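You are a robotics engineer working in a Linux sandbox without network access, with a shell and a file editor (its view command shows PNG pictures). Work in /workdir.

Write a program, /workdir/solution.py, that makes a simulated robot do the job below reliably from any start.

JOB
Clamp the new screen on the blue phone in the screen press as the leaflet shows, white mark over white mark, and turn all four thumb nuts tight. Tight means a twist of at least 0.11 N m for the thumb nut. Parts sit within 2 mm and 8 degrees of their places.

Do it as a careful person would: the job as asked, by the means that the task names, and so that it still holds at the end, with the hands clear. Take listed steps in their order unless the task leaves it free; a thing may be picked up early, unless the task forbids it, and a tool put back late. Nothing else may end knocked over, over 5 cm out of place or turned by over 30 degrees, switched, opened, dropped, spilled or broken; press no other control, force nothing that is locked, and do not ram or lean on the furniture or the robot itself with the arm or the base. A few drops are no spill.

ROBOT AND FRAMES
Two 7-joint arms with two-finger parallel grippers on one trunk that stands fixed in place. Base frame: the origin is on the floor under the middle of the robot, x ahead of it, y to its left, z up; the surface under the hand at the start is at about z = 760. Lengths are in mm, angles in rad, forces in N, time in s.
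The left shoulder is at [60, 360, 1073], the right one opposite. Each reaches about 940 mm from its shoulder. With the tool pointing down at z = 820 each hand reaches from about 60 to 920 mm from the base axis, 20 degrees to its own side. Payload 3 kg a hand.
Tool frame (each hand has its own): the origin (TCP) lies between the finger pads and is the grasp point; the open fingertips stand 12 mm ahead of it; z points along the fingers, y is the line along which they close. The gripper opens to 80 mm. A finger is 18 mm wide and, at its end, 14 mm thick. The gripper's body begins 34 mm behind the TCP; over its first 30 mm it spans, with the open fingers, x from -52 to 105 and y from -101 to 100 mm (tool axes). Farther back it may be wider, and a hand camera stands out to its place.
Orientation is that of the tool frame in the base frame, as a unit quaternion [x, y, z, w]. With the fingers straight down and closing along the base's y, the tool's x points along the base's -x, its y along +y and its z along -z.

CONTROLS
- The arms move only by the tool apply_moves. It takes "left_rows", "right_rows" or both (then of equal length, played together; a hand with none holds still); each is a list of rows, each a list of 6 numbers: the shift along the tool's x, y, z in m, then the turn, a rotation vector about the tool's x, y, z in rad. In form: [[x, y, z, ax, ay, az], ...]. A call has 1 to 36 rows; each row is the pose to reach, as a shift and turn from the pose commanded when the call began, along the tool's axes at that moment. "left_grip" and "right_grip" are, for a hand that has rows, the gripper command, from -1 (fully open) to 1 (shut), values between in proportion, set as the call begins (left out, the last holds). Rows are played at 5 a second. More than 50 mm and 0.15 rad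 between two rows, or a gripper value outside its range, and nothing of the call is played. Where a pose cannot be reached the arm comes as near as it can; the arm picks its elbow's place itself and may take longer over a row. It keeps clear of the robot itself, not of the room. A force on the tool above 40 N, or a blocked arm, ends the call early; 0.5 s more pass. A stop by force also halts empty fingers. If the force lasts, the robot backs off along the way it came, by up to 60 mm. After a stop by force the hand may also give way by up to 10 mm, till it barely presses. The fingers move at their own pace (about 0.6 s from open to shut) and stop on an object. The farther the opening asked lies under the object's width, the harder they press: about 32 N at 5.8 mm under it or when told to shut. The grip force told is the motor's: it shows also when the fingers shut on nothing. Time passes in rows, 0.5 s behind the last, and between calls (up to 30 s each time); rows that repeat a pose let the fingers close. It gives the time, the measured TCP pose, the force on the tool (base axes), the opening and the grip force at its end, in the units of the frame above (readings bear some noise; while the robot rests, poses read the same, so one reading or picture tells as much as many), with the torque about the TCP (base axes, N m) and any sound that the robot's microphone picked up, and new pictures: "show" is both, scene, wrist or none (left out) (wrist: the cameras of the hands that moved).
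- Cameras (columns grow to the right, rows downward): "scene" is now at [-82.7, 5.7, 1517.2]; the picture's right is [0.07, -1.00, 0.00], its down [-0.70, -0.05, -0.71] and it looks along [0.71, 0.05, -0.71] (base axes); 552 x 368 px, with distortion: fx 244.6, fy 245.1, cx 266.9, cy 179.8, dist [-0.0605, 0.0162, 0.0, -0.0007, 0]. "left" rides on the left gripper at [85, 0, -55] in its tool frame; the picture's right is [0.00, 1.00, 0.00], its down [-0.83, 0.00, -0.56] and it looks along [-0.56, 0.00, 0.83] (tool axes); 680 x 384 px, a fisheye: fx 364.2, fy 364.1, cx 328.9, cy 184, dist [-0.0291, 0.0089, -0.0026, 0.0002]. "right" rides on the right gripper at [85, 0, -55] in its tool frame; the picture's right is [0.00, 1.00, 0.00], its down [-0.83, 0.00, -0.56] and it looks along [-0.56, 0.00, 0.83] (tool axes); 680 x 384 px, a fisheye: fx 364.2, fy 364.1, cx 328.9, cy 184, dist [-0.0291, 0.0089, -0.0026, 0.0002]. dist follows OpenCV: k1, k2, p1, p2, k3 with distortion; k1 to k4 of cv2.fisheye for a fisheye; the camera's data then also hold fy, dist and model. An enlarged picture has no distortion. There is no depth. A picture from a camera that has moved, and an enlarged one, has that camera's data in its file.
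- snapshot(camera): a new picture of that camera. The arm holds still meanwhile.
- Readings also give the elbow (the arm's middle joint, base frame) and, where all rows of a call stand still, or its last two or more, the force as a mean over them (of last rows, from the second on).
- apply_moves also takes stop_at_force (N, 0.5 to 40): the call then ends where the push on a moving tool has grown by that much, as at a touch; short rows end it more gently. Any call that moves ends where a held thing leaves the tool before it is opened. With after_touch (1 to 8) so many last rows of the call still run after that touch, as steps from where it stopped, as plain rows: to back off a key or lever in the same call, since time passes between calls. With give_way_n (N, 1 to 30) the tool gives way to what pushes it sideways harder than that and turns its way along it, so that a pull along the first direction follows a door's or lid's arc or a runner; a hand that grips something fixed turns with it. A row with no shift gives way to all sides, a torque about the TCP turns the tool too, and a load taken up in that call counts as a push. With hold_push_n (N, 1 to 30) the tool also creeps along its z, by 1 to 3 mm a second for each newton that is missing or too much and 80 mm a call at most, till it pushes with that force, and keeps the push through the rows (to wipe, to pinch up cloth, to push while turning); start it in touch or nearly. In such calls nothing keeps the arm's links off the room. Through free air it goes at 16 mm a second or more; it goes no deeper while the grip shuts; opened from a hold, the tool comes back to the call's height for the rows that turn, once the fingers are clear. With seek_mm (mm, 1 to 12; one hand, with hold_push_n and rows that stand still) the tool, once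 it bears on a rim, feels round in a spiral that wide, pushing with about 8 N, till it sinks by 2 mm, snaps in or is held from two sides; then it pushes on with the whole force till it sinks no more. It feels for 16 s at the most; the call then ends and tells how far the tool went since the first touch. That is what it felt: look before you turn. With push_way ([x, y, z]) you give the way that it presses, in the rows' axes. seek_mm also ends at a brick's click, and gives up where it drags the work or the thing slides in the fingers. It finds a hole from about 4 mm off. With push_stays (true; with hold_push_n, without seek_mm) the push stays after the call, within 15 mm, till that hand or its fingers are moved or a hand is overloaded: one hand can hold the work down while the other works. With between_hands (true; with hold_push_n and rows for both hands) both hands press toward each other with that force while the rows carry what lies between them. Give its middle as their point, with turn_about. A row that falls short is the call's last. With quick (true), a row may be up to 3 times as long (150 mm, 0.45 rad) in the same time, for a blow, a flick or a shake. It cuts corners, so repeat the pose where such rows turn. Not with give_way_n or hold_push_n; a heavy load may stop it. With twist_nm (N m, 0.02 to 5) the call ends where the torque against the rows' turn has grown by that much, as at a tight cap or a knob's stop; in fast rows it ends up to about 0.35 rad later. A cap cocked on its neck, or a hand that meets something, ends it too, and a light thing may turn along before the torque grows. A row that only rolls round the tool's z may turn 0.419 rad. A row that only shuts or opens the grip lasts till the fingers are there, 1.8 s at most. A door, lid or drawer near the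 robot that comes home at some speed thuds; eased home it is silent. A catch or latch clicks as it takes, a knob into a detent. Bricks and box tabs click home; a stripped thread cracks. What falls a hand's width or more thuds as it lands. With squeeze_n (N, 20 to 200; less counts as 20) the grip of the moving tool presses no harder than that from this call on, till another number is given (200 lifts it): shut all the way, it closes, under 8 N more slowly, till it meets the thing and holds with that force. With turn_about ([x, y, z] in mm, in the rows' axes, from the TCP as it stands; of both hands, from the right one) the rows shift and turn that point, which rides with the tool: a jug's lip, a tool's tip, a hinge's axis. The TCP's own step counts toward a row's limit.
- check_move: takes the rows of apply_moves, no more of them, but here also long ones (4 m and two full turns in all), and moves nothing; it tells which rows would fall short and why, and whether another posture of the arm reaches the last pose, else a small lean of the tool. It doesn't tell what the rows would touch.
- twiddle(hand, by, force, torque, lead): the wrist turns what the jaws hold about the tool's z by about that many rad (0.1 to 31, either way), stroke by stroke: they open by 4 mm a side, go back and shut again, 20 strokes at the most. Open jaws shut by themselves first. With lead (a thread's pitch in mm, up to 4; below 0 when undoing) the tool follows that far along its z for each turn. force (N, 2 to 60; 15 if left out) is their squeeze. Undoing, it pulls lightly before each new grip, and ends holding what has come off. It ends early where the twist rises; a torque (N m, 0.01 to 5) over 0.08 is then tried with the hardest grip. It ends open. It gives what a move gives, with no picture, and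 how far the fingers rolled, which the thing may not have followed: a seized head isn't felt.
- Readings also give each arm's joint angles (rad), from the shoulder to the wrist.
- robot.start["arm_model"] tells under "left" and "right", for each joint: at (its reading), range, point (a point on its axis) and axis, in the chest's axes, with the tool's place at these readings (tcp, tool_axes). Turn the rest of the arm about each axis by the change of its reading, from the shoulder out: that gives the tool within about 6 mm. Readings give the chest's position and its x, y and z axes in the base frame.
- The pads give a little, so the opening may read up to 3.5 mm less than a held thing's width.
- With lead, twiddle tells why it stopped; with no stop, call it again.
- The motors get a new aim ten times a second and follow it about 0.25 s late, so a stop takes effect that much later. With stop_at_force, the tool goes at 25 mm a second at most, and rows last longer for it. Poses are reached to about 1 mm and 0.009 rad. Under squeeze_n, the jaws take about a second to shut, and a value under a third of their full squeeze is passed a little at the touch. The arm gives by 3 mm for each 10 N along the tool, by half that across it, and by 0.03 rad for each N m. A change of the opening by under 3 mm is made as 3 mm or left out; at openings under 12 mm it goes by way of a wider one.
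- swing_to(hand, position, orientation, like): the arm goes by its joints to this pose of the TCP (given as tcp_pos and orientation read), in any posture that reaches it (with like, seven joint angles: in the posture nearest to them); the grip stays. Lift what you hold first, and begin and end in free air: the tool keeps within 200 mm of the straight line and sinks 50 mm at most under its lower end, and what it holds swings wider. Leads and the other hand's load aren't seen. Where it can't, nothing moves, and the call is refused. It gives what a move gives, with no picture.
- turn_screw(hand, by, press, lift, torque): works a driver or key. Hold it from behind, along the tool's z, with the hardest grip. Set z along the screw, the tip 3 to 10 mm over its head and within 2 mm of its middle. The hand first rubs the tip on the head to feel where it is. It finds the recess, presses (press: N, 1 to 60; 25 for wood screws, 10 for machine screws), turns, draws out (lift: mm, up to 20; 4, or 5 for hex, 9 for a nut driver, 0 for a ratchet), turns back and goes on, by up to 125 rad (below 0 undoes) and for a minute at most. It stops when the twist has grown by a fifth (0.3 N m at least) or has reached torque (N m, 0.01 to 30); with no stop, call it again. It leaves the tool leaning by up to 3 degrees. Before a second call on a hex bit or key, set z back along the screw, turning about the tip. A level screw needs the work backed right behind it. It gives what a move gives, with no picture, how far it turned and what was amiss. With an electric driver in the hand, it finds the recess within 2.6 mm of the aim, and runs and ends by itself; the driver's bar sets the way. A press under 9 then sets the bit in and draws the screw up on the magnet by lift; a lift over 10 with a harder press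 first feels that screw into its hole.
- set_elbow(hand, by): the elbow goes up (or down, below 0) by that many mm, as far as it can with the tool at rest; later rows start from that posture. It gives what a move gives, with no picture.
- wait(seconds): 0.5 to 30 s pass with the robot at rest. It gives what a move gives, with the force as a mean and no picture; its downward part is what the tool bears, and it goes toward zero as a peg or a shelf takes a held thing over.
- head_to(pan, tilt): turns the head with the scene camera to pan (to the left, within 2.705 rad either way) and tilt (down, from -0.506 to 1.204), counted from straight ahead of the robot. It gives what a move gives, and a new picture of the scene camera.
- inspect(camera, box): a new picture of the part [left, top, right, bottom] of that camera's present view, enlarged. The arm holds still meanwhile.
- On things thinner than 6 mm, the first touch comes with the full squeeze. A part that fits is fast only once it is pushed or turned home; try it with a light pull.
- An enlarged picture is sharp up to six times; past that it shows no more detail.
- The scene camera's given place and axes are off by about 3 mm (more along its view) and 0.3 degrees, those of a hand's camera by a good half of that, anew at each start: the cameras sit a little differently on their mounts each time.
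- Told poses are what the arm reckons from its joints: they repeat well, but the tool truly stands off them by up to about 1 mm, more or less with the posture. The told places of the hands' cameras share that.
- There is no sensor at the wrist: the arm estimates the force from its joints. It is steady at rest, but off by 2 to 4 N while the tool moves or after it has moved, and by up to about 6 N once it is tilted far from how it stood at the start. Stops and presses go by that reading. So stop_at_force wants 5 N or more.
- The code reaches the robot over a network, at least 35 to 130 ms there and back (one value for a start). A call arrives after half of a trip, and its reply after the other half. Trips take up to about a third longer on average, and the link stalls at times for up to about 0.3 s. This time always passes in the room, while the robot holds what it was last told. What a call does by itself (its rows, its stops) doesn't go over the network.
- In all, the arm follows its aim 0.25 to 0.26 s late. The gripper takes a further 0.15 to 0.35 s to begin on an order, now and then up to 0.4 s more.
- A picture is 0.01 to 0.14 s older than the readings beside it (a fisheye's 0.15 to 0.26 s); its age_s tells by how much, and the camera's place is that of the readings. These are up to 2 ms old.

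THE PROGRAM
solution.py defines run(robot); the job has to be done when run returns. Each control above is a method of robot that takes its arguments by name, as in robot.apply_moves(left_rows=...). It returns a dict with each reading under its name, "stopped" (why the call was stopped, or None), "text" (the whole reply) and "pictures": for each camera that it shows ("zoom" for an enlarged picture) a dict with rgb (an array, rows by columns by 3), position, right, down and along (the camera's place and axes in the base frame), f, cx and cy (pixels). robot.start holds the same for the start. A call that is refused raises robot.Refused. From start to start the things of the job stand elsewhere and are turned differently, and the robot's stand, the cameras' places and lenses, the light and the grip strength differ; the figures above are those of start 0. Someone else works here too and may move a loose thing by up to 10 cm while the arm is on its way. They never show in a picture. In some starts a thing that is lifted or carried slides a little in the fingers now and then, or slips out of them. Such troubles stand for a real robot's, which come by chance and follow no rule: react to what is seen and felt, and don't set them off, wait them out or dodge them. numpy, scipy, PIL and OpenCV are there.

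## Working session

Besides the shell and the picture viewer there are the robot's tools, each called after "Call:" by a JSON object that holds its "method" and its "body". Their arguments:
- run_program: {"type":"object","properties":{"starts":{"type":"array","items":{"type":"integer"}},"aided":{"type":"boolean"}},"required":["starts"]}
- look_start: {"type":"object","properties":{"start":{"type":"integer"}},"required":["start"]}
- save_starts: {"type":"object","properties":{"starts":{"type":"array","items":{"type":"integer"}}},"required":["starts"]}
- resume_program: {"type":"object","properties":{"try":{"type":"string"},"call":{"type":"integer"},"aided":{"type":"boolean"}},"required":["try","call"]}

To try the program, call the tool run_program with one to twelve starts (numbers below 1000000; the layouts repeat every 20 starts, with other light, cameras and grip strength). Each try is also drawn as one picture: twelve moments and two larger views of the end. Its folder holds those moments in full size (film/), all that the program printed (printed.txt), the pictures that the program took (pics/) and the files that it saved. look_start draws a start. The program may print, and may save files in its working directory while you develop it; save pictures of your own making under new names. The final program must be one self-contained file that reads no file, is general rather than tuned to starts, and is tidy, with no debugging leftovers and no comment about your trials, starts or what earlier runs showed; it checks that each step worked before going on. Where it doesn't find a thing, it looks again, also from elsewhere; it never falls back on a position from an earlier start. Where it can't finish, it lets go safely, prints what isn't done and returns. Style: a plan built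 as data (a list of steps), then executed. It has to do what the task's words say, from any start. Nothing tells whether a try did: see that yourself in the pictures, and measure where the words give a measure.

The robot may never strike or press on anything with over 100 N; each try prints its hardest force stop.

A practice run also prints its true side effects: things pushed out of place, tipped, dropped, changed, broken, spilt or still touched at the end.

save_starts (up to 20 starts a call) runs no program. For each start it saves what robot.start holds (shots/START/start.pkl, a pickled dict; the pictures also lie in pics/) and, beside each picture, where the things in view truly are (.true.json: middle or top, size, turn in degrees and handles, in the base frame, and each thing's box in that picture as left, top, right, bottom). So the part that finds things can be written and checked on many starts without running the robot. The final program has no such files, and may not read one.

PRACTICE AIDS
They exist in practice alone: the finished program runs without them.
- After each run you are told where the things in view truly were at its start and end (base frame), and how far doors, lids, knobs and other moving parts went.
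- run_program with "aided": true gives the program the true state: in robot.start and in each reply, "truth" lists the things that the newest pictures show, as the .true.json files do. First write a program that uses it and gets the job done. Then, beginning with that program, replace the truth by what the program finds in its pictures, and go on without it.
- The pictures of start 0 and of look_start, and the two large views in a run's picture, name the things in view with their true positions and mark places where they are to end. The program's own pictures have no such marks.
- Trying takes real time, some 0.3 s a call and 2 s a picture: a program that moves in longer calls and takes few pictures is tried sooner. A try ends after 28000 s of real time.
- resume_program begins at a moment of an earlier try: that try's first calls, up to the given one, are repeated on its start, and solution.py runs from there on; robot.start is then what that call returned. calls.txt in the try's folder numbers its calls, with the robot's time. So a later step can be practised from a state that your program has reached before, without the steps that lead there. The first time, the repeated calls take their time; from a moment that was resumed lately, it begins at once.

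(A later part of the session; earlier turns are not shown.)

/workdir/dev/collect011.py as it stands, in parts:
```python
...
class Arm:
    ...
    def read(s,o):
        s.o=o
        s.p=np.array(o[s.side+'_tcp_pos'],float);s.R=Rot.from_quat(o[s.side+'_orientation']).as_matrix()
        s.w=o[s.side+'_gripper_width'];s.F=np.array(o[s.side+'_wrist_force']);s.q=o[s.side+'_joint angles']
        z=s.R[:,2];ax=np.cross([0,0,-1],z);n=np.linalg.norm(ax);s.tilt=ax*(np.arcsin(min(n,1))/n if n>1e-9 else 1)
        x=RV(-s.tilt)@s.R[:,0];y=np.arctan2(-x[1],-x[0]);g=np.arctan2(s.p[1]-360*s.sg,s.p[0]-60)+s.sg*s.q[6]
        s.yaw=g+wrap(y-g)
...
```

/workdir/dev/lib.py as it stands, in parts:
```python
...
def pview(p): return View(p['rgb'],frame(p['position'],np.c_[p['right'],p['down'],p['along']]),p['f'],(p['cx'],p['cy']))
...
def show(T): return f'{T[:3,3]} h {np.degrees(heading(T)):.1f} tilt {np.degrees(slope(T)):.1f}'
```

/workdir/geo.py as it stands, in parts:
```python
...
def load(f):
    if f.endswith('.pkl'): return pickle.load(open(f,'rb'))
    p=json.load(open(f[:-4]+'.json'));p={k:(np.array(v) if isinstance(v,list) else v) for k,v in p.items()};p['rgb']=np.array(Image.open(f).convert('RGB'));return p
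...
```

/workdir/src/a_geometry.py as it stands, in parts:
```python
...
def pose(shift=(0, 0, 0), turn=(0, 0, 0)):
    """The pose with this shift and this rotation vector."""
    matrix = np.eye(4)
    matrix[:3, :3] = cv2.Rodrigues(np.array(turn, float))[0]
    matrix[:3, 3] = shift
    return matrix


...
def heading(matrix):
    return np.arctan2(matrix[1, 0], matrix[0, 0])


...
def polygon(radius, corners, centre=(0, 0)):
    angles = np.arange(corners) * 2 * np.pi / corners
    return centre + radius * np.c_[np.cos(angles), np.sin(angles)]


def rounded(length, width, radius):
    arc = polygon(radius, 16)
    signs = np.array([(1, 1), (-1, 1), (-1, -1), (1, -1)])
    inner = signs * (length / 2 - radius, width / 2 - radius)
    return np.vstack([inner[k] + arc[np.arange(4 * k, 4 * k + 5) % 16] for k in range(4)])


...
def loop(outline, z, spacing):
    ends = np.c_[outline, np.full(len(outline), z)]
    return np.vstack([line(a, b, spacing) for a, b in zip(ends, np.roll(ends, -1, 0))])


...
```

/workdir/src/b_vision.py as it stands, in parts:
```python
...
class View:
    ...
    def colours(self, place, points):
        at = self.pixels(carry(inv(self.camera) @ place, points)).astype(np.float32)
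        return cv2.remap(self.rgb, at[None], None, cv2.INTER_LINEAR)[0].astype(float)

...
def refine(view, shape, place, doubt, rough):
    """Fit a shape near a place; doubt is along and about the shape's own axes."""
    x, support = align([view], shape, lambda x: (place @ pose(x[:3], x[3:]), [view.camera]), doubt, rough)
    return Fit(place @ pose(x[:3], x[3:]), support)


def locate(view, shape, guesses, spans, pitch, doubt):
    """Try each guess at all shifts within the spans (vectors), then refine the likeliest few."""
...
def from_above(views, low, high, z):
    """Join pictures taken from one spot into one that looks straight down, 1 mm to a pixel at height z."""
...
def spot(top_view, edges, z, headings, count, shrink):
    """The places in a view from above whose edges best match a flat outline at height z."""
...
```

View /workdir/pics/a.png

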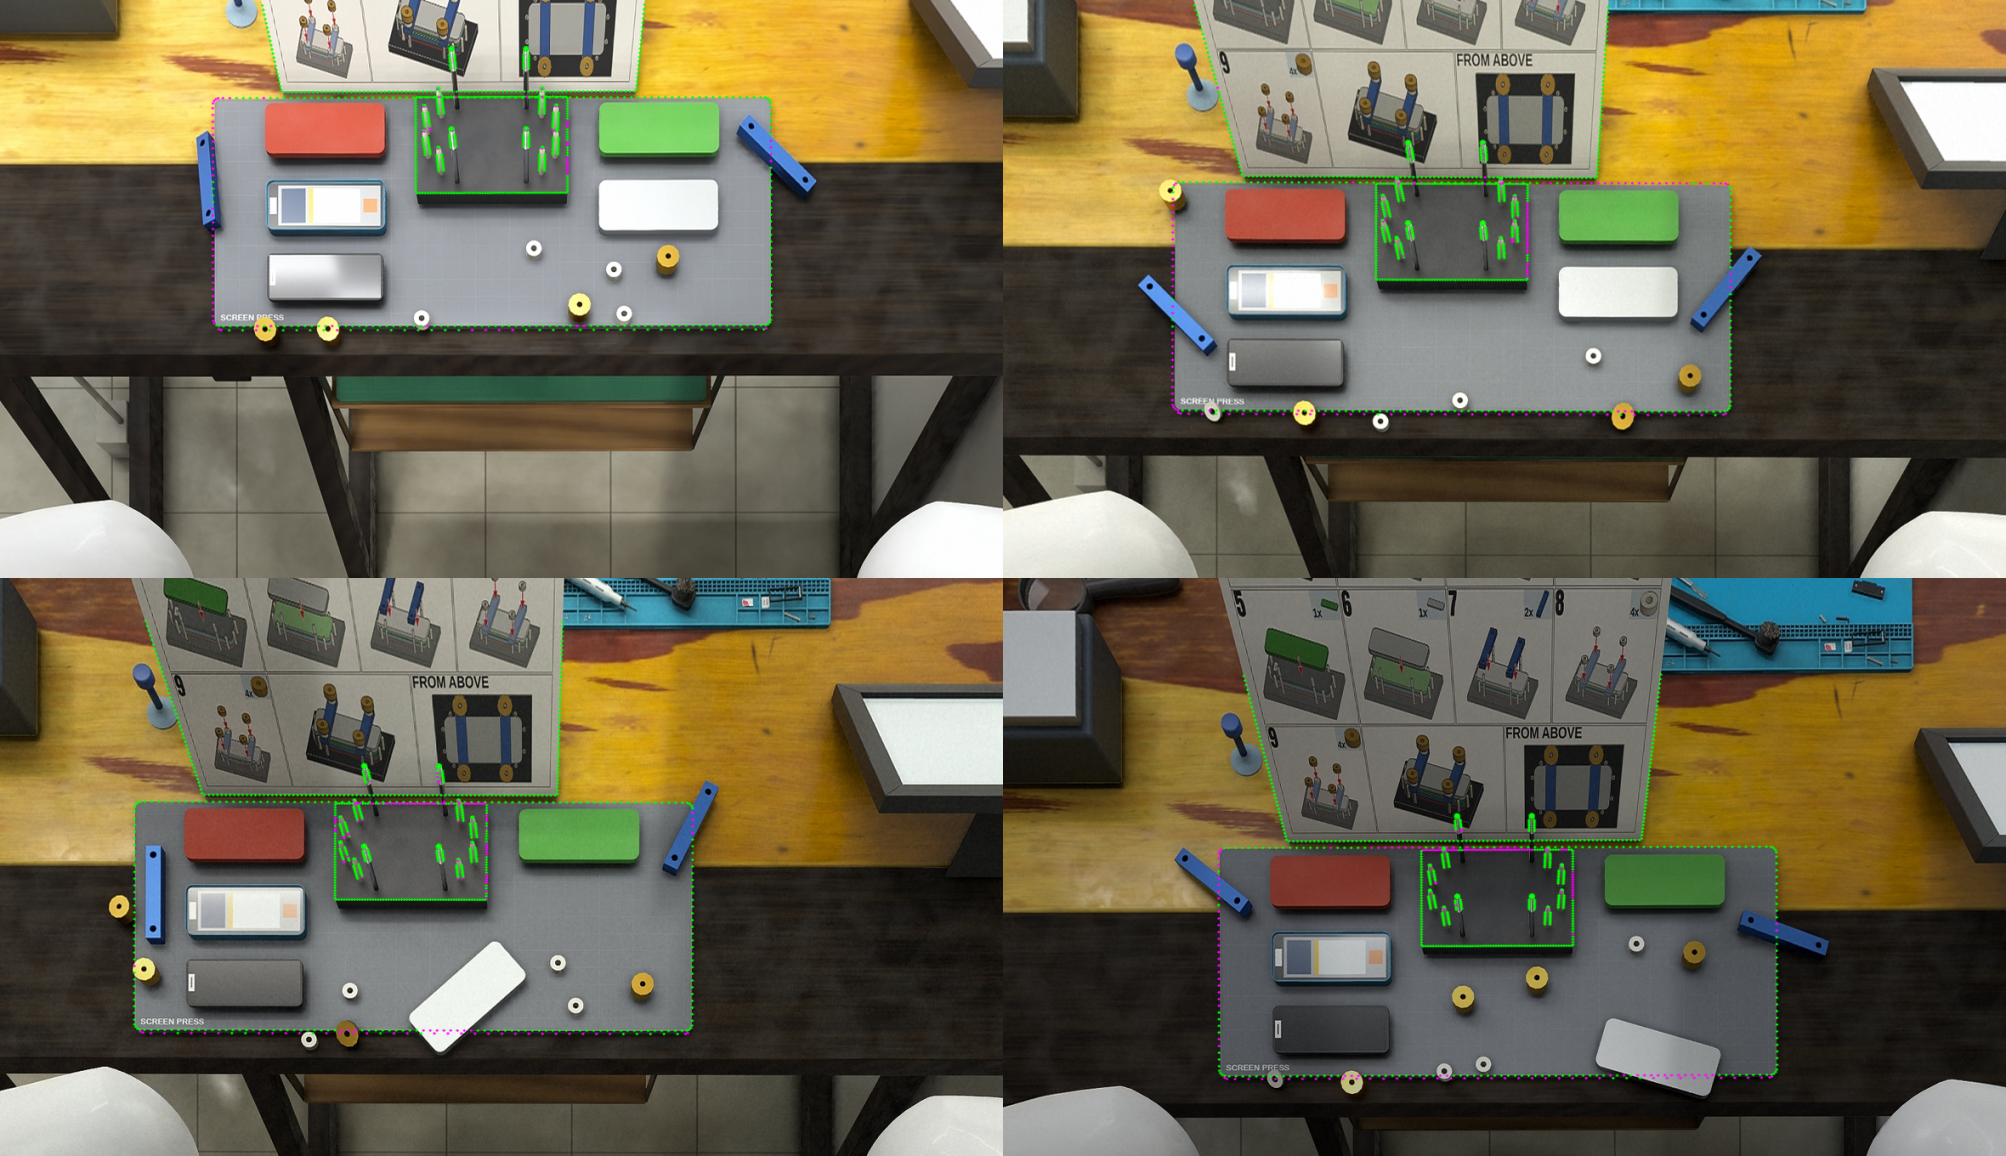

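```bash
cd /workdir; cat > dev/t4.py <<'EOF'
exec(open('dev/lib.py').read())
def level(place,z): return pose((*place[:2,3],z),heading(place)*Z)
def top(tiles):
    V=[pview(p) for p in tiles]
    v=from_above(V,(220,-560),(900,620),770)
    b=spot(v,BOARD.rim,766,np.radians(np.arange(-30,30.1,1)),3,3)
    fb=refine(v,BOARD,pose(-6*Z)@b[0].place,[5,5,10,.006,.006,.02],5)
    board=level(fb.place,760);fix=board@inv(fb.place)
    for w in V: w.camera=fix@w.camera
    return from_above(V,(220,-560),(900,620),770),board,fb
if __name__=='__main__':
  out={}
  for s in range(20,30):
    D=pickle.load(open(f'runs/014_start{s}/D.pk','rb'));t0=time.time()
    v,board,fb=top(D['tiles']);T=D['truth'];ph=[t for t in T if 'phone' in t['name']][0]['centre'];B=pose((ph[0],ph[1]-195,760));W=B@inv(board)
    g=np.stack(np.meshgrid(np.linspace(-120,120,13),np.linspace(-310,310,31),6),-1).reshape(-1,3);grey=np.median(v.colours(board,g),0)
    print('==',s,show(fb.place),round(fb.support,2),grey)
    for nm,shape,edges,hs,shr,z,n,pts in (('washer',WASHER,WASHER.top,[0],1,771,9,np.c_[polygon(6.2,12),[6]*12]),('nut',NUT,loop(polygon(12.8,40),0,9).tolist()+loop(polygon(3.3,16),0,9).tolist(),[0],1,779,9,np.c_[polygon(8,12),[14]*12])):
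        c=spot(v,np.array(edges),z,hs,200,shr);k=0
        for f in c:
            p=(W@f.place)[:3,3];l=(inv(board)@f.place)[:3,3]
            if abs(l[0])>240 or abs(l[1])>450 or (l[0]>145 and abs(l[1]-40)<230): continue
            d=[(np.hypot(*(p[:2]-t['centre'][:2])),t) for t in T if nm in t['name']];dd,t=min(d,key=lambda a:a[0])
            P=pose(-shape.height*Z)@f.place;col=v.colours(P,pts)/grey;hole=v.colours(P,[(0,0,shape.height)])[0]/grey
            if k<6 or dd<5: print(' ',nm,k,round(f.support,2),'err',round(dd,1),'tilt',t['tilt'] if dd<12 else '-',np.median(col,0),round(col.sum(1).min()/np.median(col.sum(1)),2),round(hole.sum()/np.median(col.sum(1)),2))
            k+=1
EOF
python dev/t4.py
```

```text
== 20 [657.24  41.47 757.98] h -0.0 tilt 0.1 0.86 [154. 159. 162.]
  washer 0 0.98 err 1.0 tilt 0 [1.65 1.6  1.57] 1.0 0.32
  washer 1 0.98 err 1.0 tilt 0 [1.65 1.6  1.57] 1.0 0.38
  washer 2 0.98 err 0.9 tilt 0 [1.65 1.6  1.57] 1.0 0.34
  washer 3 0.97 err 0.9 tilt 0 [1.65 1.6  1.57] 0.99 0.35
  washer 4 0.62 err 234.0 tilt - [0.54 0.87 1.38] 0.97 0.1
  washer 5 0.6 err 249.5 tilt - [0.51 0.85 1.33] 0.97 0.07
  nut 0 0.98 err 1.5 tilt 0 [1.53 1.19 0.42] 0.98 0.12
  nut 1 0.97 err 1.3 tilt 0 [1.65 1.58 0.95] 0.99 0.13
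  nut 2 0.94 err 4.8 tilt 7 [1.56 1.28 0.51] 0.98 0.04
  nut 3 0.94 err 3.9 tilt 7 [1.65 1.54 0.93] 0.97 0.11
  nut 4 0.59 err 53.2 tilt - [1.63 1.58 1.55] 0.81 0.38
  nut 5 0.57 err 57.2 tilt - [1.62 1.57 1.54] 0.67 0.33
== 21 [560.18  98.01 760.08] h -0.1 tilt 0.3 0.81 [140. 141. 143.]
  washer 0 0.98 err 1.0 tilt 0 [1.71 1.7  1.66] 0.99 0.31
  washer 1 0.97 err 0.9 tilt 0 [1.71 1.69 1.66] 1.0 0.31
  washer 2 0.97 err 1.1 tilt 0 [1.71 1.69 1.66] 0.99 0.31
  washer 3 0.96 err 1.1 tilt 0 [1.71 1.68 1.66] 0.99 0.36
  washer 4 0.62 err 217.9 tilt - [0.72 1.1  1.63] 0.98 0.09
  washer 5 0.61 err 259.3 tilt - [0.56 0.93 1.48] 0.97 0.02
  nut 0 0.97 err 0.7 tilt 0 [1.71 1.69 1.43] 0.99 0.19
  nut 1 0.97 err 0.9 tilt 0 [1.71 1.69 1.45] 1.0 0.22
  nut 2 0.96 err 1.6 tilt 0 [1.71 1.69 1.52] 0.99 0.19
  nut 3 0.95 err 3.2 tilt 7 [1.71 1.69 1.44] 0.99 0.18
  nut 4 0.62 err 65.2 tilt - [1.69 1.66 1.63] 0.43 0.23
  nut 5 0.55 err 57.2 tilt - [0.89 0.86 0.82] 0.71 1.99
== 22 [507.27  -6.33 761.16] h 0.0 tilt 0.0 0.92 [122. 121. 121.]
  washer 0 0.98 err 1.1 tilt 0 [2.08 2.09 2.07] 1.0 0.35
  washer 1 0.98 err 1.4 tilt 0 [2.03 1.95 1.82] 0.98 0.22
  washer 2 0.94 err 3.0 tilt 24 [2.08 2.09 1.98] 1.0 0.04
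  washer 3 0.92 err 2.9 tilt 32 [2.07 2.   1.88] 0.98 0.02
  washer 4 0.64 err 294.4 tilt - [0.44 0.74 1.24] 0.98 0.08
  washer 5 0.62 err 133.1 tilt - [0.82 1.29 2.05] 0.98 0.07
  nut 0 0.98 err 1.1 tilt 0 [1.61 1.22 0.38] 0.93 0.1
  nut 1 0.97 err 0.8 tilt 0 [2.08 1.79 0.68] 0.98 0.13
  nut 2 0.97 err 0.9 tilt 0 [2.08 2.09 1.07] 0.98 0.13
  nut 3 0.97 err 1.7 tilt 0 [1.4  1.05 0.31] 0.99 0.07
  nut 4 0.65 err 48.3 tilt - [2.05 2.06 2.05] 0.92 0.33
  nut 5 0.64 err 341.7 tilt - [2.05 2.04 1.94] 0.73 0.26
== 23 [661.76  42.78 755.37] h 0.1 tilt 0.1 0.77 [109. 120. 127.]
  washer 0 0.98 err 3.5 tilt 0 [2.2  2.09 1.97] 0.98 0.27
  washer 1 0.97 err 5.7 tilt 0 [2.11 2.02 1.89] 0.99 0.12
  washer 2 0.97 err 4.6 tilt 0 [2.19 2.08 1.96] 0.99 0.25
  washer 3 0.97 err 1.2 tilt 0 [1.99 1.9  1.74] 0.99 0.12
  washer 4 0.63 err 194.1 tilt - [0.95 1.42 2.  ] 0.99 0.06
  washer 5 0.62 err 122.7 tilt - [1.   1.47 2.  ] 0.98 0.07
  nut 0 0.98 err 1.0 tilt 0 [2.14 1.71 0.65] 0.98 0.07
  nut 1 0.98 err 1.0 tilt 0 [2.24 1.92 0.88] 0.99 0.07
  nut 2 0.97 err 1.0 tilt 0 [2.25 2.04 1.06] 0.98 0.08
  nut 3 0.97 err 1.1 tilt 0 [1.7  1.3  0.44] 0.96 0.03
  nut 4 0.62 err 125.3 tilt - [2.16 2.03 1.91] 0.55 0.25
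  nut 5 0.6 err 89.8 tilt - [0.5  0.84 1.41] 0.98 0.08
== 24 [601.35  95.97 758.65] h 0.1 tilt 0.1 0.83 [131. 135. 142.]
  washer 0 0.98 err 1.0 tilt 0 [1.94 1.88 1.79] 0.99 0.29
  washer 1 0.97 err 1.9 tilt 0 [1.94 1.88 1.75] 0.99 0.23
  washer 2 0.97 err 1.8 tilt 0 [1.94 1.87 1.75] 0.99 0.24
  washer 3 0.96 err 1.8 tilt 0 [1.94 1.88 1.79] 1.0 0.29
  washer 4 0.63 err 325.1 tilt - [0.42 0.71 1.18] 0.98 0.08
  washer 5 0.59 err 304.2 tilt - [0.65 1.02 1.61] 0.99 0.04
  nut 0 0.98 err 1.4 tilt 0 [1.94 1.87 0.99] 0.99 0.11
  nut 1 0.98 err 1.1 tilt 0 [1.85 1.45 0.52] 0.97 0.07
  nut 2 0.97 err 1.2 tilt 0 [1.94 1.85 0.93] 0.99 0.1
  nut 3 0.89 err 6.2 tilt 32 [1.41 1.07 0.35] 0.98 0.01
  nut 4 0.64 err 57.8 tilt - [1.92 1.87 1.75] 0.36 0.19
  nut 5 0.61 err 173.7 tilt - [0.43 0.73 1.22] 0.97 0.1
== 25 [557.    91.99 756.96] h -0.1 tilt 0.1 0.81 [126. 130. 126.]
  washer 0 0.98 err 3.2 tilt 0 [2.01 1.94 1.89] 0.99 0.21
  washer 1 0.97 err 1.4 tilt 0 [2.01 1.95 1.92] 0.98 0.27
  washer 2 0.96 err 0.5 tilt 0 [2.02 1.95 1.94] 0.99 0.25
  washer 3 0.73 err 3.3 tilt 36 [1.67 1.58 1.49] 0.99 0.02
  washer 4 0.61 err 163.4 tilt - [0.77 1.2  1.9 ] 0.98 0.03
  washer 5 0.61 err 219.7 tilt - [0.49 0.83 1.39] 0.98 0.03
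  nut 0 0.96 err 1.2 tilt 0 [1.46 1.12 0.36] 0.96 0.08
  nut 1 0.96 err 1.5 tilt 0 [2.01 1.86 0.99] 0.98 0.08
  nut 2 0.95 err 3.8 tilt 8 [2.01 1.85 0.93] 0.97 0.07
  nut 3 0.87 err 6.9 tilt 35 [1.73 1.33 0.44] 0.98 0.0
  nut 4 0.59 err 72.7 tilt - [2.   1.94 1.98] 0.92 0.25
  nut 5 0.57 err 92.3 tilt - [1.96 1.89 1.89] 0.57 0.23
== 26 [549.67 -10.74 767.4 ] h -0.1 tilt 0.3 0.82 [124. 125. 115.]
  washer 0 0.98 err 1.2 tilt 0 [1.97 1.87 1.78] 0.99 0.28
  washer 1 0.97 err 0.6 tilt 0 [2.04 1.97 1.91] 0.98 0.25
  washer 2 0.97 err 3.5 tilt 0 [2.05 2.02 2.19] 0.99 0.3
  washer 3 0.97 err 0.9 tilt 0 [1.92 1.81 1.73] 0.97 0.29
  washer 4 0.64 err 368.6 tilt - [0.66 1.02 1.7 ] 0.98 0.02
  washer 5 0.6 err 302.1 tilt - [0.69 1.07 1.78] 0.98 0.05
  nut 0 0.97 err 1.6 tilt 0 [2.05 1.71 0.69] 0.99 0.09
  nut 1 0.96 err 0.7 tilt 0 [1.24 0.91 0.28] 0.96 0.07
  nut 2 0.95 err 3.0 tilt 7 [2.04 2.02 1.38] 0.99 0.13
  nut 3 0.87 err 5.6 tilt 36 [1.39 1.05 0.32] 0.96 0.04
  nut 4 0.58 err 53.1 tilt - [1.98 1.92 1.86] 0.35 0.19
  nut 5 0.57 err 86.1 tilt - [2.   1.98 2.13] 0.62 0.37
== 27 [506.13 135.06 759.5 ] h -0.2 tilt 0.1 0.8 [116. 118. 113.]
  washer 0 0.98 err 0.8 tilt 0 [2.   1.96 1.92] 0.98 0.28
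  washer 1 0.98 err 3.7 tilt 0 [1.81 1.77 1.7 ] 0.96 0.18
  washer 2 0.97 err 1.0 tilt 0 [2.01 1.99 1.96] 0.99 0.21
  washer 3 0.97 err 0.9 tilt 0 [1.96 1.94 1.88] 0.97 0.24
  washer 4 0.62 err 221.6 tilt - [0.88 1.32 2.04] 0.98 0.06
  washer 5 0.61 err 268.1 tilt - [0.47 0.82 1.42] 0.95 0.02
  nut 0 0.97 err 1.2 tilt 0 [2.07 1.97 1.15] 0.96 0.12
  nut 1 0.97 err 0.9 tilt 0 [1.78 1.39 0.48] 0.98 0.06
  nut 2 0.96 err 4.1 tilt 6 [1.97 1.62 0.7 ] 0.96 0.05
  nut 3 0.84 err 6.0 tilt 38 [1.15 0.87 0.27] 0.96 0.08
  nut 4 0.54 err 81.3 tilt - [2.01 1.98 1.96] 0.84 0.17
  nut 5 0.52 err 151.7 tilt - [0.5  0.84 1.45] 0.72 0.08
== 28 [559.25  91.44 766.14] h -0.4 tilt 0.2 0.76 [101.  98.  98.]
  washer 0 0.98 err 1.3 tilt 0 [1.95 1.87 1.73] 0.98 0.28
  washer 1 0.98 err 0.7 tilt 0 [2.21 2.13 1.99] 1.0 0.25
  washer 2 0.98 err 1.5 tilt 0 [2.2  2.13 1.97] 0.99 0.26
  washer 3 0.97 err 1.2 tilt 0 [2.22 2.14 2.01] 0.99 0.27
  washer 4 0.62 err 169.6 tilt - [0.45 0.74 1.27] 0.96 0.05
  washer 5 0.61 err 196.8 tilt - [0.43 0.72 1.21] 0.97 0.05
  nut 0 0.98 err 0.9 tilt 0 [2.03 1.57 0.53] 0.97 0.07
  nut 1 0.97 err 1.6 tilt 0 [1.44 1.08 0.33] 0.96 0.07
  nut 2 0.97 err 2.6 tilt 0 [2.44 2.13 1.04] 0.98 0.06
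  nut 3 0.95 err 3.3 tilt 0 [1.8  1.38 0.44] 0.98 0.02
  nut 4 0.67 err 82.2 tilt - [2.25 2.2  2.08] 0.94 0.24
  nut 5 0.64 err 179.1 tilt - [2.19 2.11 1.97] 0.49 0.13
== 29 [453.31  38.6  758.4 ] h 0.0 tilt 0.2 0.71 [82. 86. 87.]
  washer 0 0.98 err 0.9 tilt 0 [2.2 2.1 2. ] 0.99 0.22
  washer 1 0.96 err 0.7 tilt 0 [2.23 2.14 2.05] 0.99 0.18
  washer 2 0.96 err 1.3 tilt 0 [2.24 2.15 2.06] 0.99 0.25
  washer 3 0.83 err 1.7 tilt 31 [1.6  1.51 1.4 ] 0.98 0.0
  washer 4 0.66 err 278.9 tilt - [0.62 1.   1.7 ] 0.96 0.07
  washer 5 0.62 err 215.2 tilt - [0.46 0.81 1.41] 0.96 0.03
  nut 0 0.97 err 0.6 tilt 0 [2.27 1.9  0.81] 0.93 0.08
  nut 1 0.97 err 3.2 tilt 6 [2.3  2.2  1.45] 0.98 0.12
  nut 2 0.96 err 0.9 tilt 0 [2.29 1.94 0.87] 0.97 0.12
  nut 3 0.96 err 0.9 tilt 0 [1.51 1.14 0.35] 0.94 0.06
  nut 4 0.57 err 67.6 tilt - [2.25 2.16 2.06] 0.58 0.18
  nut 5 0.55 err 82.0 tilt - [2.3  2.22 2.13] 0.91 0.18
```

```bash
cd /workdir; cat > dev/t5.py <<'EOF'
src=open('dev/t4.py').read().split("if __name__")[0];exec(src)
FL=[3,3,3,1e-3,1e-3,.05]
for s in range(20,30):
    D=pickle.load(open(f'runs/014_start{s}/D.pk','rb'))
    v,board,fb=top(D['tiles']);T=D['truth'];ph=[t for t in T if 'phone' in t['name']][0]['centre'];B=pose((ph[0],ph[1]-195,760));W=B@inv(board);t0=time.time()
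    g=np.stack(np.meshgrid(np.linspace(-120,120,13),np.linspace(-310,310,31),6),-1).reshape(-1,3);grey=np.median(v.colours(board,g),0)
    print('==',s)
    def near(P):
        p=(W@P)[:3,3];return min([(round(float(np.hypot(*(p[:2]-t['centre'][:2]))),1),t['name'],t['tilt']) for t in T])
    def inside(P):
        l=(inv(board)@P)[:3,3];return not(abs(l[0])>240 or abs(l[1])>450 or (l[0]>145 and abs(l[1]-40)<230))
    hs=np.radians(np.arange(-90,90,3))
    c=[f for f in spot(v,loop(rounded(138,57,8),0,3),776,hs,60,2) if inside(f.place)][:7]
    for f in c:
        r=[]
        for sh in(PAD,PHONE,SCREEN):
            P=pose(-sh.height*Z)@f.place
            r.append(locate(v,sh,[P,P@pose(turn=np.pi*Z)],[2*X,2*Y],1,FL))
        mid=np.median(v.colours(r[0].place,[(x,y,5) for x in np.linspace(-55,55,9) for y in(-15,0,15)]),0)/grey
        rim=np.median(v.colours(r[2].place,[(x,y,3.5) for x in np.linspace(-55,55,9) for y in(-26,26)]),0)/grey
        print('  ',round(f.support,2),near(f.place),np.array([q.support for q in r]),np.degrees([heading(q.place) for q in r]).round(),mid,rim)
    c=[f for f in spot(v,BAR.top,776,hs,60,1.5) if inside(f.place)][:4]
    for f in c: print('  bar',round(f.support,2),near(f.place),np.median(v.colours(f.place,[(x,y,0) for x in np.linspace(-30,30,9) for y in(-4,0,4)]),0)/grey)
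    print(time.time()-t0)
EOF
python dev/t5.py | head -78
```

```text
== 20
   0.99 (1.8, 'press plate', 0) [0.9  0.36 0.49] [ 90.  90. -90.] [1.62 1.59 1.56] [1.64 1.6  1.57]
   0.98 (3.6, 'bed pad', 0) [0.99 0.33 0.5 ] [ 90. -90. -90.] [1.5  0.67 0.52] [1.44 0.69 0.56]
   0.97 (1.5, 'cushion pad', 0) [1.   0.34 0.48] [90. 90. 90.] [0.82 1.35 0.64] [0.86 1.35 0.68]
   0.97 (1.1, 'screenless phone', 0) [0.97 0.99 0.76] [ 90.  90. -90.] [1.56 1.52 1.45] [0.92 1.   1.05]
   0.92 (3.0, 'new screen', 0) [0.49 0.38 0.6 ] [-90.  91.  90.] [1.32 1.29 1.29] [0.71 0.7  0.69]
   0.71 (80.8, 'thick washer', 0) [0.81 0.44 0.7 ] [90. 90. 90.] [0.3  0.57 0.41] [0.3  0.37 0.29]
   0.71 (129.4, 'cushion pad', 0) [0.49 0.46 0.75] [179.  -2.  -0.] [0.61 0.59 0.59] [0.62 0.62 0.62]
  bar 0.91 (1.6, 'clamp bar', 7) [0.53 0.87 1.38]
  bar 0.78 (1.4, 'clamp bar', 20) [0.56 0.82 1.29]
  bar 0.68 (96.5, 'thick washer', 0) [0.23 0.22 0.23]
  bar 0.67 (93.7, 'cushion pad', 0) [1.35 1.28 1.19]
3.9357168674468994
== 21Traceback (most recent call last):
  File "/workdir/dev/t5.py", line 21, in <module>
    print('  ',round(f.support,2),near(f.place),np.array([q.support for q in r]),np.degrees([heading(q.place) for q in r]).round(),mid,rim)
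                                  ~~~~^^^^^^^^^
  File "/workdir/dev/t5.py", line 9, in near
    p=(W@P)[:3,3];return min([(round(float(np.hypot(*(p[:2]-t['centre'][:2]))),1),t['name'],t['tilt']) for t in T])
                                                                                            ~^^^^^^^^
KeyError: 'tilt'
```

```bash
cd /workdir; sed -i "s/t\['name'\],t\['tilt'\]/t['name'],t.get('tilt',0)/" dev/t5.py; python dev/t5.py > /tmp/o.txt; for k in "press plate" "new screen" "screenless phone"; do grep "$k" /tmp/o.txt | grep -v "^  bar" | awk '{gsub(/[(,]/,"",$2); if ($2<9) print}'; done; grep -v "^  bar" /tmp/o.txt | awk '{a=$2; gsub(/[(,]/,"",a); if (a+0>9 && $1>0.7) print}' | head -20; grep "^  bar" /tmp/o.txt | awk '{a=$3; gsub(/[(,]/,"",a); printf "%s/%s ", $2, a}'
```

```text
0.99 1.8 'press plate', 0) [0.9 0.36 0.49] [ 90. 90. -90.] [1.62 1.59 1.56] [1.64 1.6 1.57]
0.98 1.4 'press plate', 0) [0.82 0.4 0.43] [-157. -157. -156.] [1.71 1.7 1.66] [1.71 1.7 1.66]
0.99 0.8 'press plate', 0) [0.91 0.34 0.5 ] [ 90. 90. -90.] [1.67 1.64 1.61] [1.71 1.69 1.66]
0.99 2.9 'press plate', 0) [0.95 0.36 0.48] [ 90. 90. -90.] [1.88 1.85 1.79] [1.91 1.86 1.8 ]
0.99 2.0 'press plate', 0) [0.83 0.39 0.49] [ 90. -90. -90.] [1.76 1.73 1.69] [1.76 1.74 1.7 ]
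0.99 2.5 'press plate', 0) [0.83 0.34 0.48] [ 90. -90. 90.] [1.88 1.85 1.85] [1.93 1.9 1.89]
0.98 1.5 'press plate', 0) [0.86 0.36 0.5 ] [-90. -90. -90.] [1.57 1.54 1.57] [1.56 1.53 1.56]
0.98 1.5 'press plate', 0) [0.82 0.35 0.53] [-48. -49. 131.] [2.07 2.08 2.12] [2.08 2.08 2.12]
0.99 1.7 'press plate', 0) [0.87 0.41 0.64] [ 90. 90. -90.] [1.44 1.42 1.38] [1.46 1.44 1.39]
0.98 1.4 'press plate', 0) [0.93 0.4 0.45] [ 74. -106. 74.] [2.02 1.98 1.97] [2.04 1.98 1.97]
0.92 3.0 'new screen', 0) [0.49 0.38 0.6 ] [-90. 91. 90.] [1.32 1.29 1.29] [0.71 0.7 0.69]
0.89 4.6 'new screen', 0) [0.59 0.48 0.73] [90. 90. 90.] [0.86 0.85 0.86] [0.62 0.61 0.61]
0.92 0.7 'new screen', 0) [0.57 0.42 0.83] [-90. 90. 90.] [0.98 0.96 0.95] [0.76 0.73 0.72]
0.91 3.4 'new screen', 0) [0.47 0.34 0.62] [-90. 91. 90.] [1.62 1.57 1.53] [0.9 0.88 0.87]
0.91 1.6 'new screen', 0) [0.48 0.49 0.75] [-90. -90. 90.] [1.14 1.11 1.11] [0.76 0.74 0.74]
0.88 4.2 'new screen', 0) [0.52 0.37 0.68] [90. 90. 90.] [0.9 0.91 0.91] [0.68 0.66 0.67]
0.9 1.1 'new screen', 0) [0.53 0.42 0.83] [-90. -90. 90.] [0.93 0.91 0.97] [0.83 0.81 0.83]
0.87 0.7 'new screen', 0) [0.66 0.38 0.84] [-90. -90. 90.] [0.91 0.88 0.89] [0.76 0.74 0.75]
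0.9 2.3 'new screen', 0) [0.62 0.46 0.85] [ 90. -90. 90.] [1.02 1. 1. ] [0.73 0.71 0.71]
0.89 2.0 'new screen', 0) [0.57 0.35 0.87] [-90. 90. 90.] [0.63 0.63 0.64] [0.7 0.69 0.7 ]
0.97 1.1 'screenless phone', 0) [0.97 0.99 0.76] [ 90. 90. -90.] [1.56 1.52 1.45] [0.92 1. 1.05]
0.96 1.6 'screenless phone', 0) [0.82 0.9 0.84] [-90. 90. -90.] [1.71 1.68 1.64] [0.91 1.01 1.07]
0.74 14.0 'screenless phone', 0) [0.63 0.59 0.62] [ 90. -90. -90.] [1.71 1.68 1.65] [1.15 1.25 1.29]
0.95 2.7 'screenless phone', 0) [0.82 0.95 0.78] [-90. 90. 90.] [2.07 2.07 1.9 ] [1.41 1.6 1.66]
0.97 0.2 'screenless phone', 0) [0.94 0.98 0.86] [ 90. 90. -90.] [1.79 1.72 1.67] [1.01 1.1 1.15]
0.96 0.9 'screenless phone', 0) [0.84 0.9 0.76] [90. 90. 90.] [1.88 1.74 1.65] [1.05 1.16 1.22]
0.96 0.9 'screenless phone', 0) [0.82 0.98 0.76] [-90. 90. 90.] [1.98 1.92 1.9 ] [1.23 1.32 1.4 ]
0.95 0.4 'screenless phone', 0) [0.84 0.99 0.7 ] [-90. 90. 90.] [1.84 1.78 1.83] [0.92 1.02 1.13]
0.96 2.5 'screenless phone', 0) [0.79 0.96 0.77] [-90. 90. 90.] [1.96 1.92 1.85] [1.56 1.62 1.7 ]
0.66 26.6 'screenless phone', 0) [0.62 0.55 0.57] [-90. -90. 90.] [1.71 1.68 1.58] [1.2 1.35 1.48]
0.96 1.8 'screenless phone', 0) [0.81 0.92 0.81] [ 90. 90. -91.] [2.26 2.22 2.17] [0.97 1.06 1.12]
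0.93 2.1 'screenless phone', 0) [0.84 1. 0.78] [-90. 90. -90.] [2.11 1.99 1.82] [1.1 1.26 1.39]
== 20
   0.71 (80.8, 'thick washer', 0) [0.81 0.44 0.7 ] [90. 90. 90.] [0.3  0.57 0.41] [0.3  0.37 0.29]
   0.71 (129.4, 'cushion pad', 0) [0.49 0.46 0.75] [179.  -2.  -0.] [0.61 0.59 0.59] [0.62 0.62 0.62]
== 21
   0.74 (14.0, 'screenless phone', 0) [0.63 0.59 0.62] [ 90. -90. -90.] [1.71 1.68 1.65] [1.15 1.25 1.29]
   0.71 (110.3, 'thick washer', 0) [0.51 0.47 0.63] [  -1. -180.   -1.] [0.65 0.65 0.65] [0.66 0.67 0.68]
== 22
== 23
   0.74 (107.1, 'cushion pad', 0) [0.51 0.3  0.38] [-180.    0.    0.] [0.99 0.99 1.02] [0.99 0.96 0.96]
   0.71 (51.2, 'thick washer', 0) [0.53 0.28 0.4 ] [ 180. -179. -180.] [1.15 1.15 1.17] [1.12 1.1  1.1 ]
== 24
== 25
== 26
   0.73 (47.1, 'clamp bar', 0) [0.63 0.33 0.46] [ -0.  -0. 180.] [0.94 0.93 0.97] [0.92 0.91 0.94]
== 27
== 28
== 29
0.91/1.6 0.78/1.4 0.68/96.5 0.67/93.7 0.96/0.5 0.9/1.0 0.69/47.0 0.68/23.8 0.97/0.6 0.94/0.5 0.68/118.7 0.67/48.3 0.96/1.3 0.94/0.8 0.71/72.0 0.71/72.7 0.95/0.1 0.86/0.6 0.7/58.0 0.69/87.1 0.97/0.7 0.95/0.3 0.68/134.4 0.68/138.5 0.94/0.7 0.93/1.3 0.69/25.0 0.67/60.6 0.96/0.7 0.95/0.7 0.65/117.9 0.65/133.0 0.9/1.3 0.85/1.8 0.71/49.5 0.7/50.8 0.91/1.0 0.79/3.9 0.65/149.7 0.64/51.7 
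```

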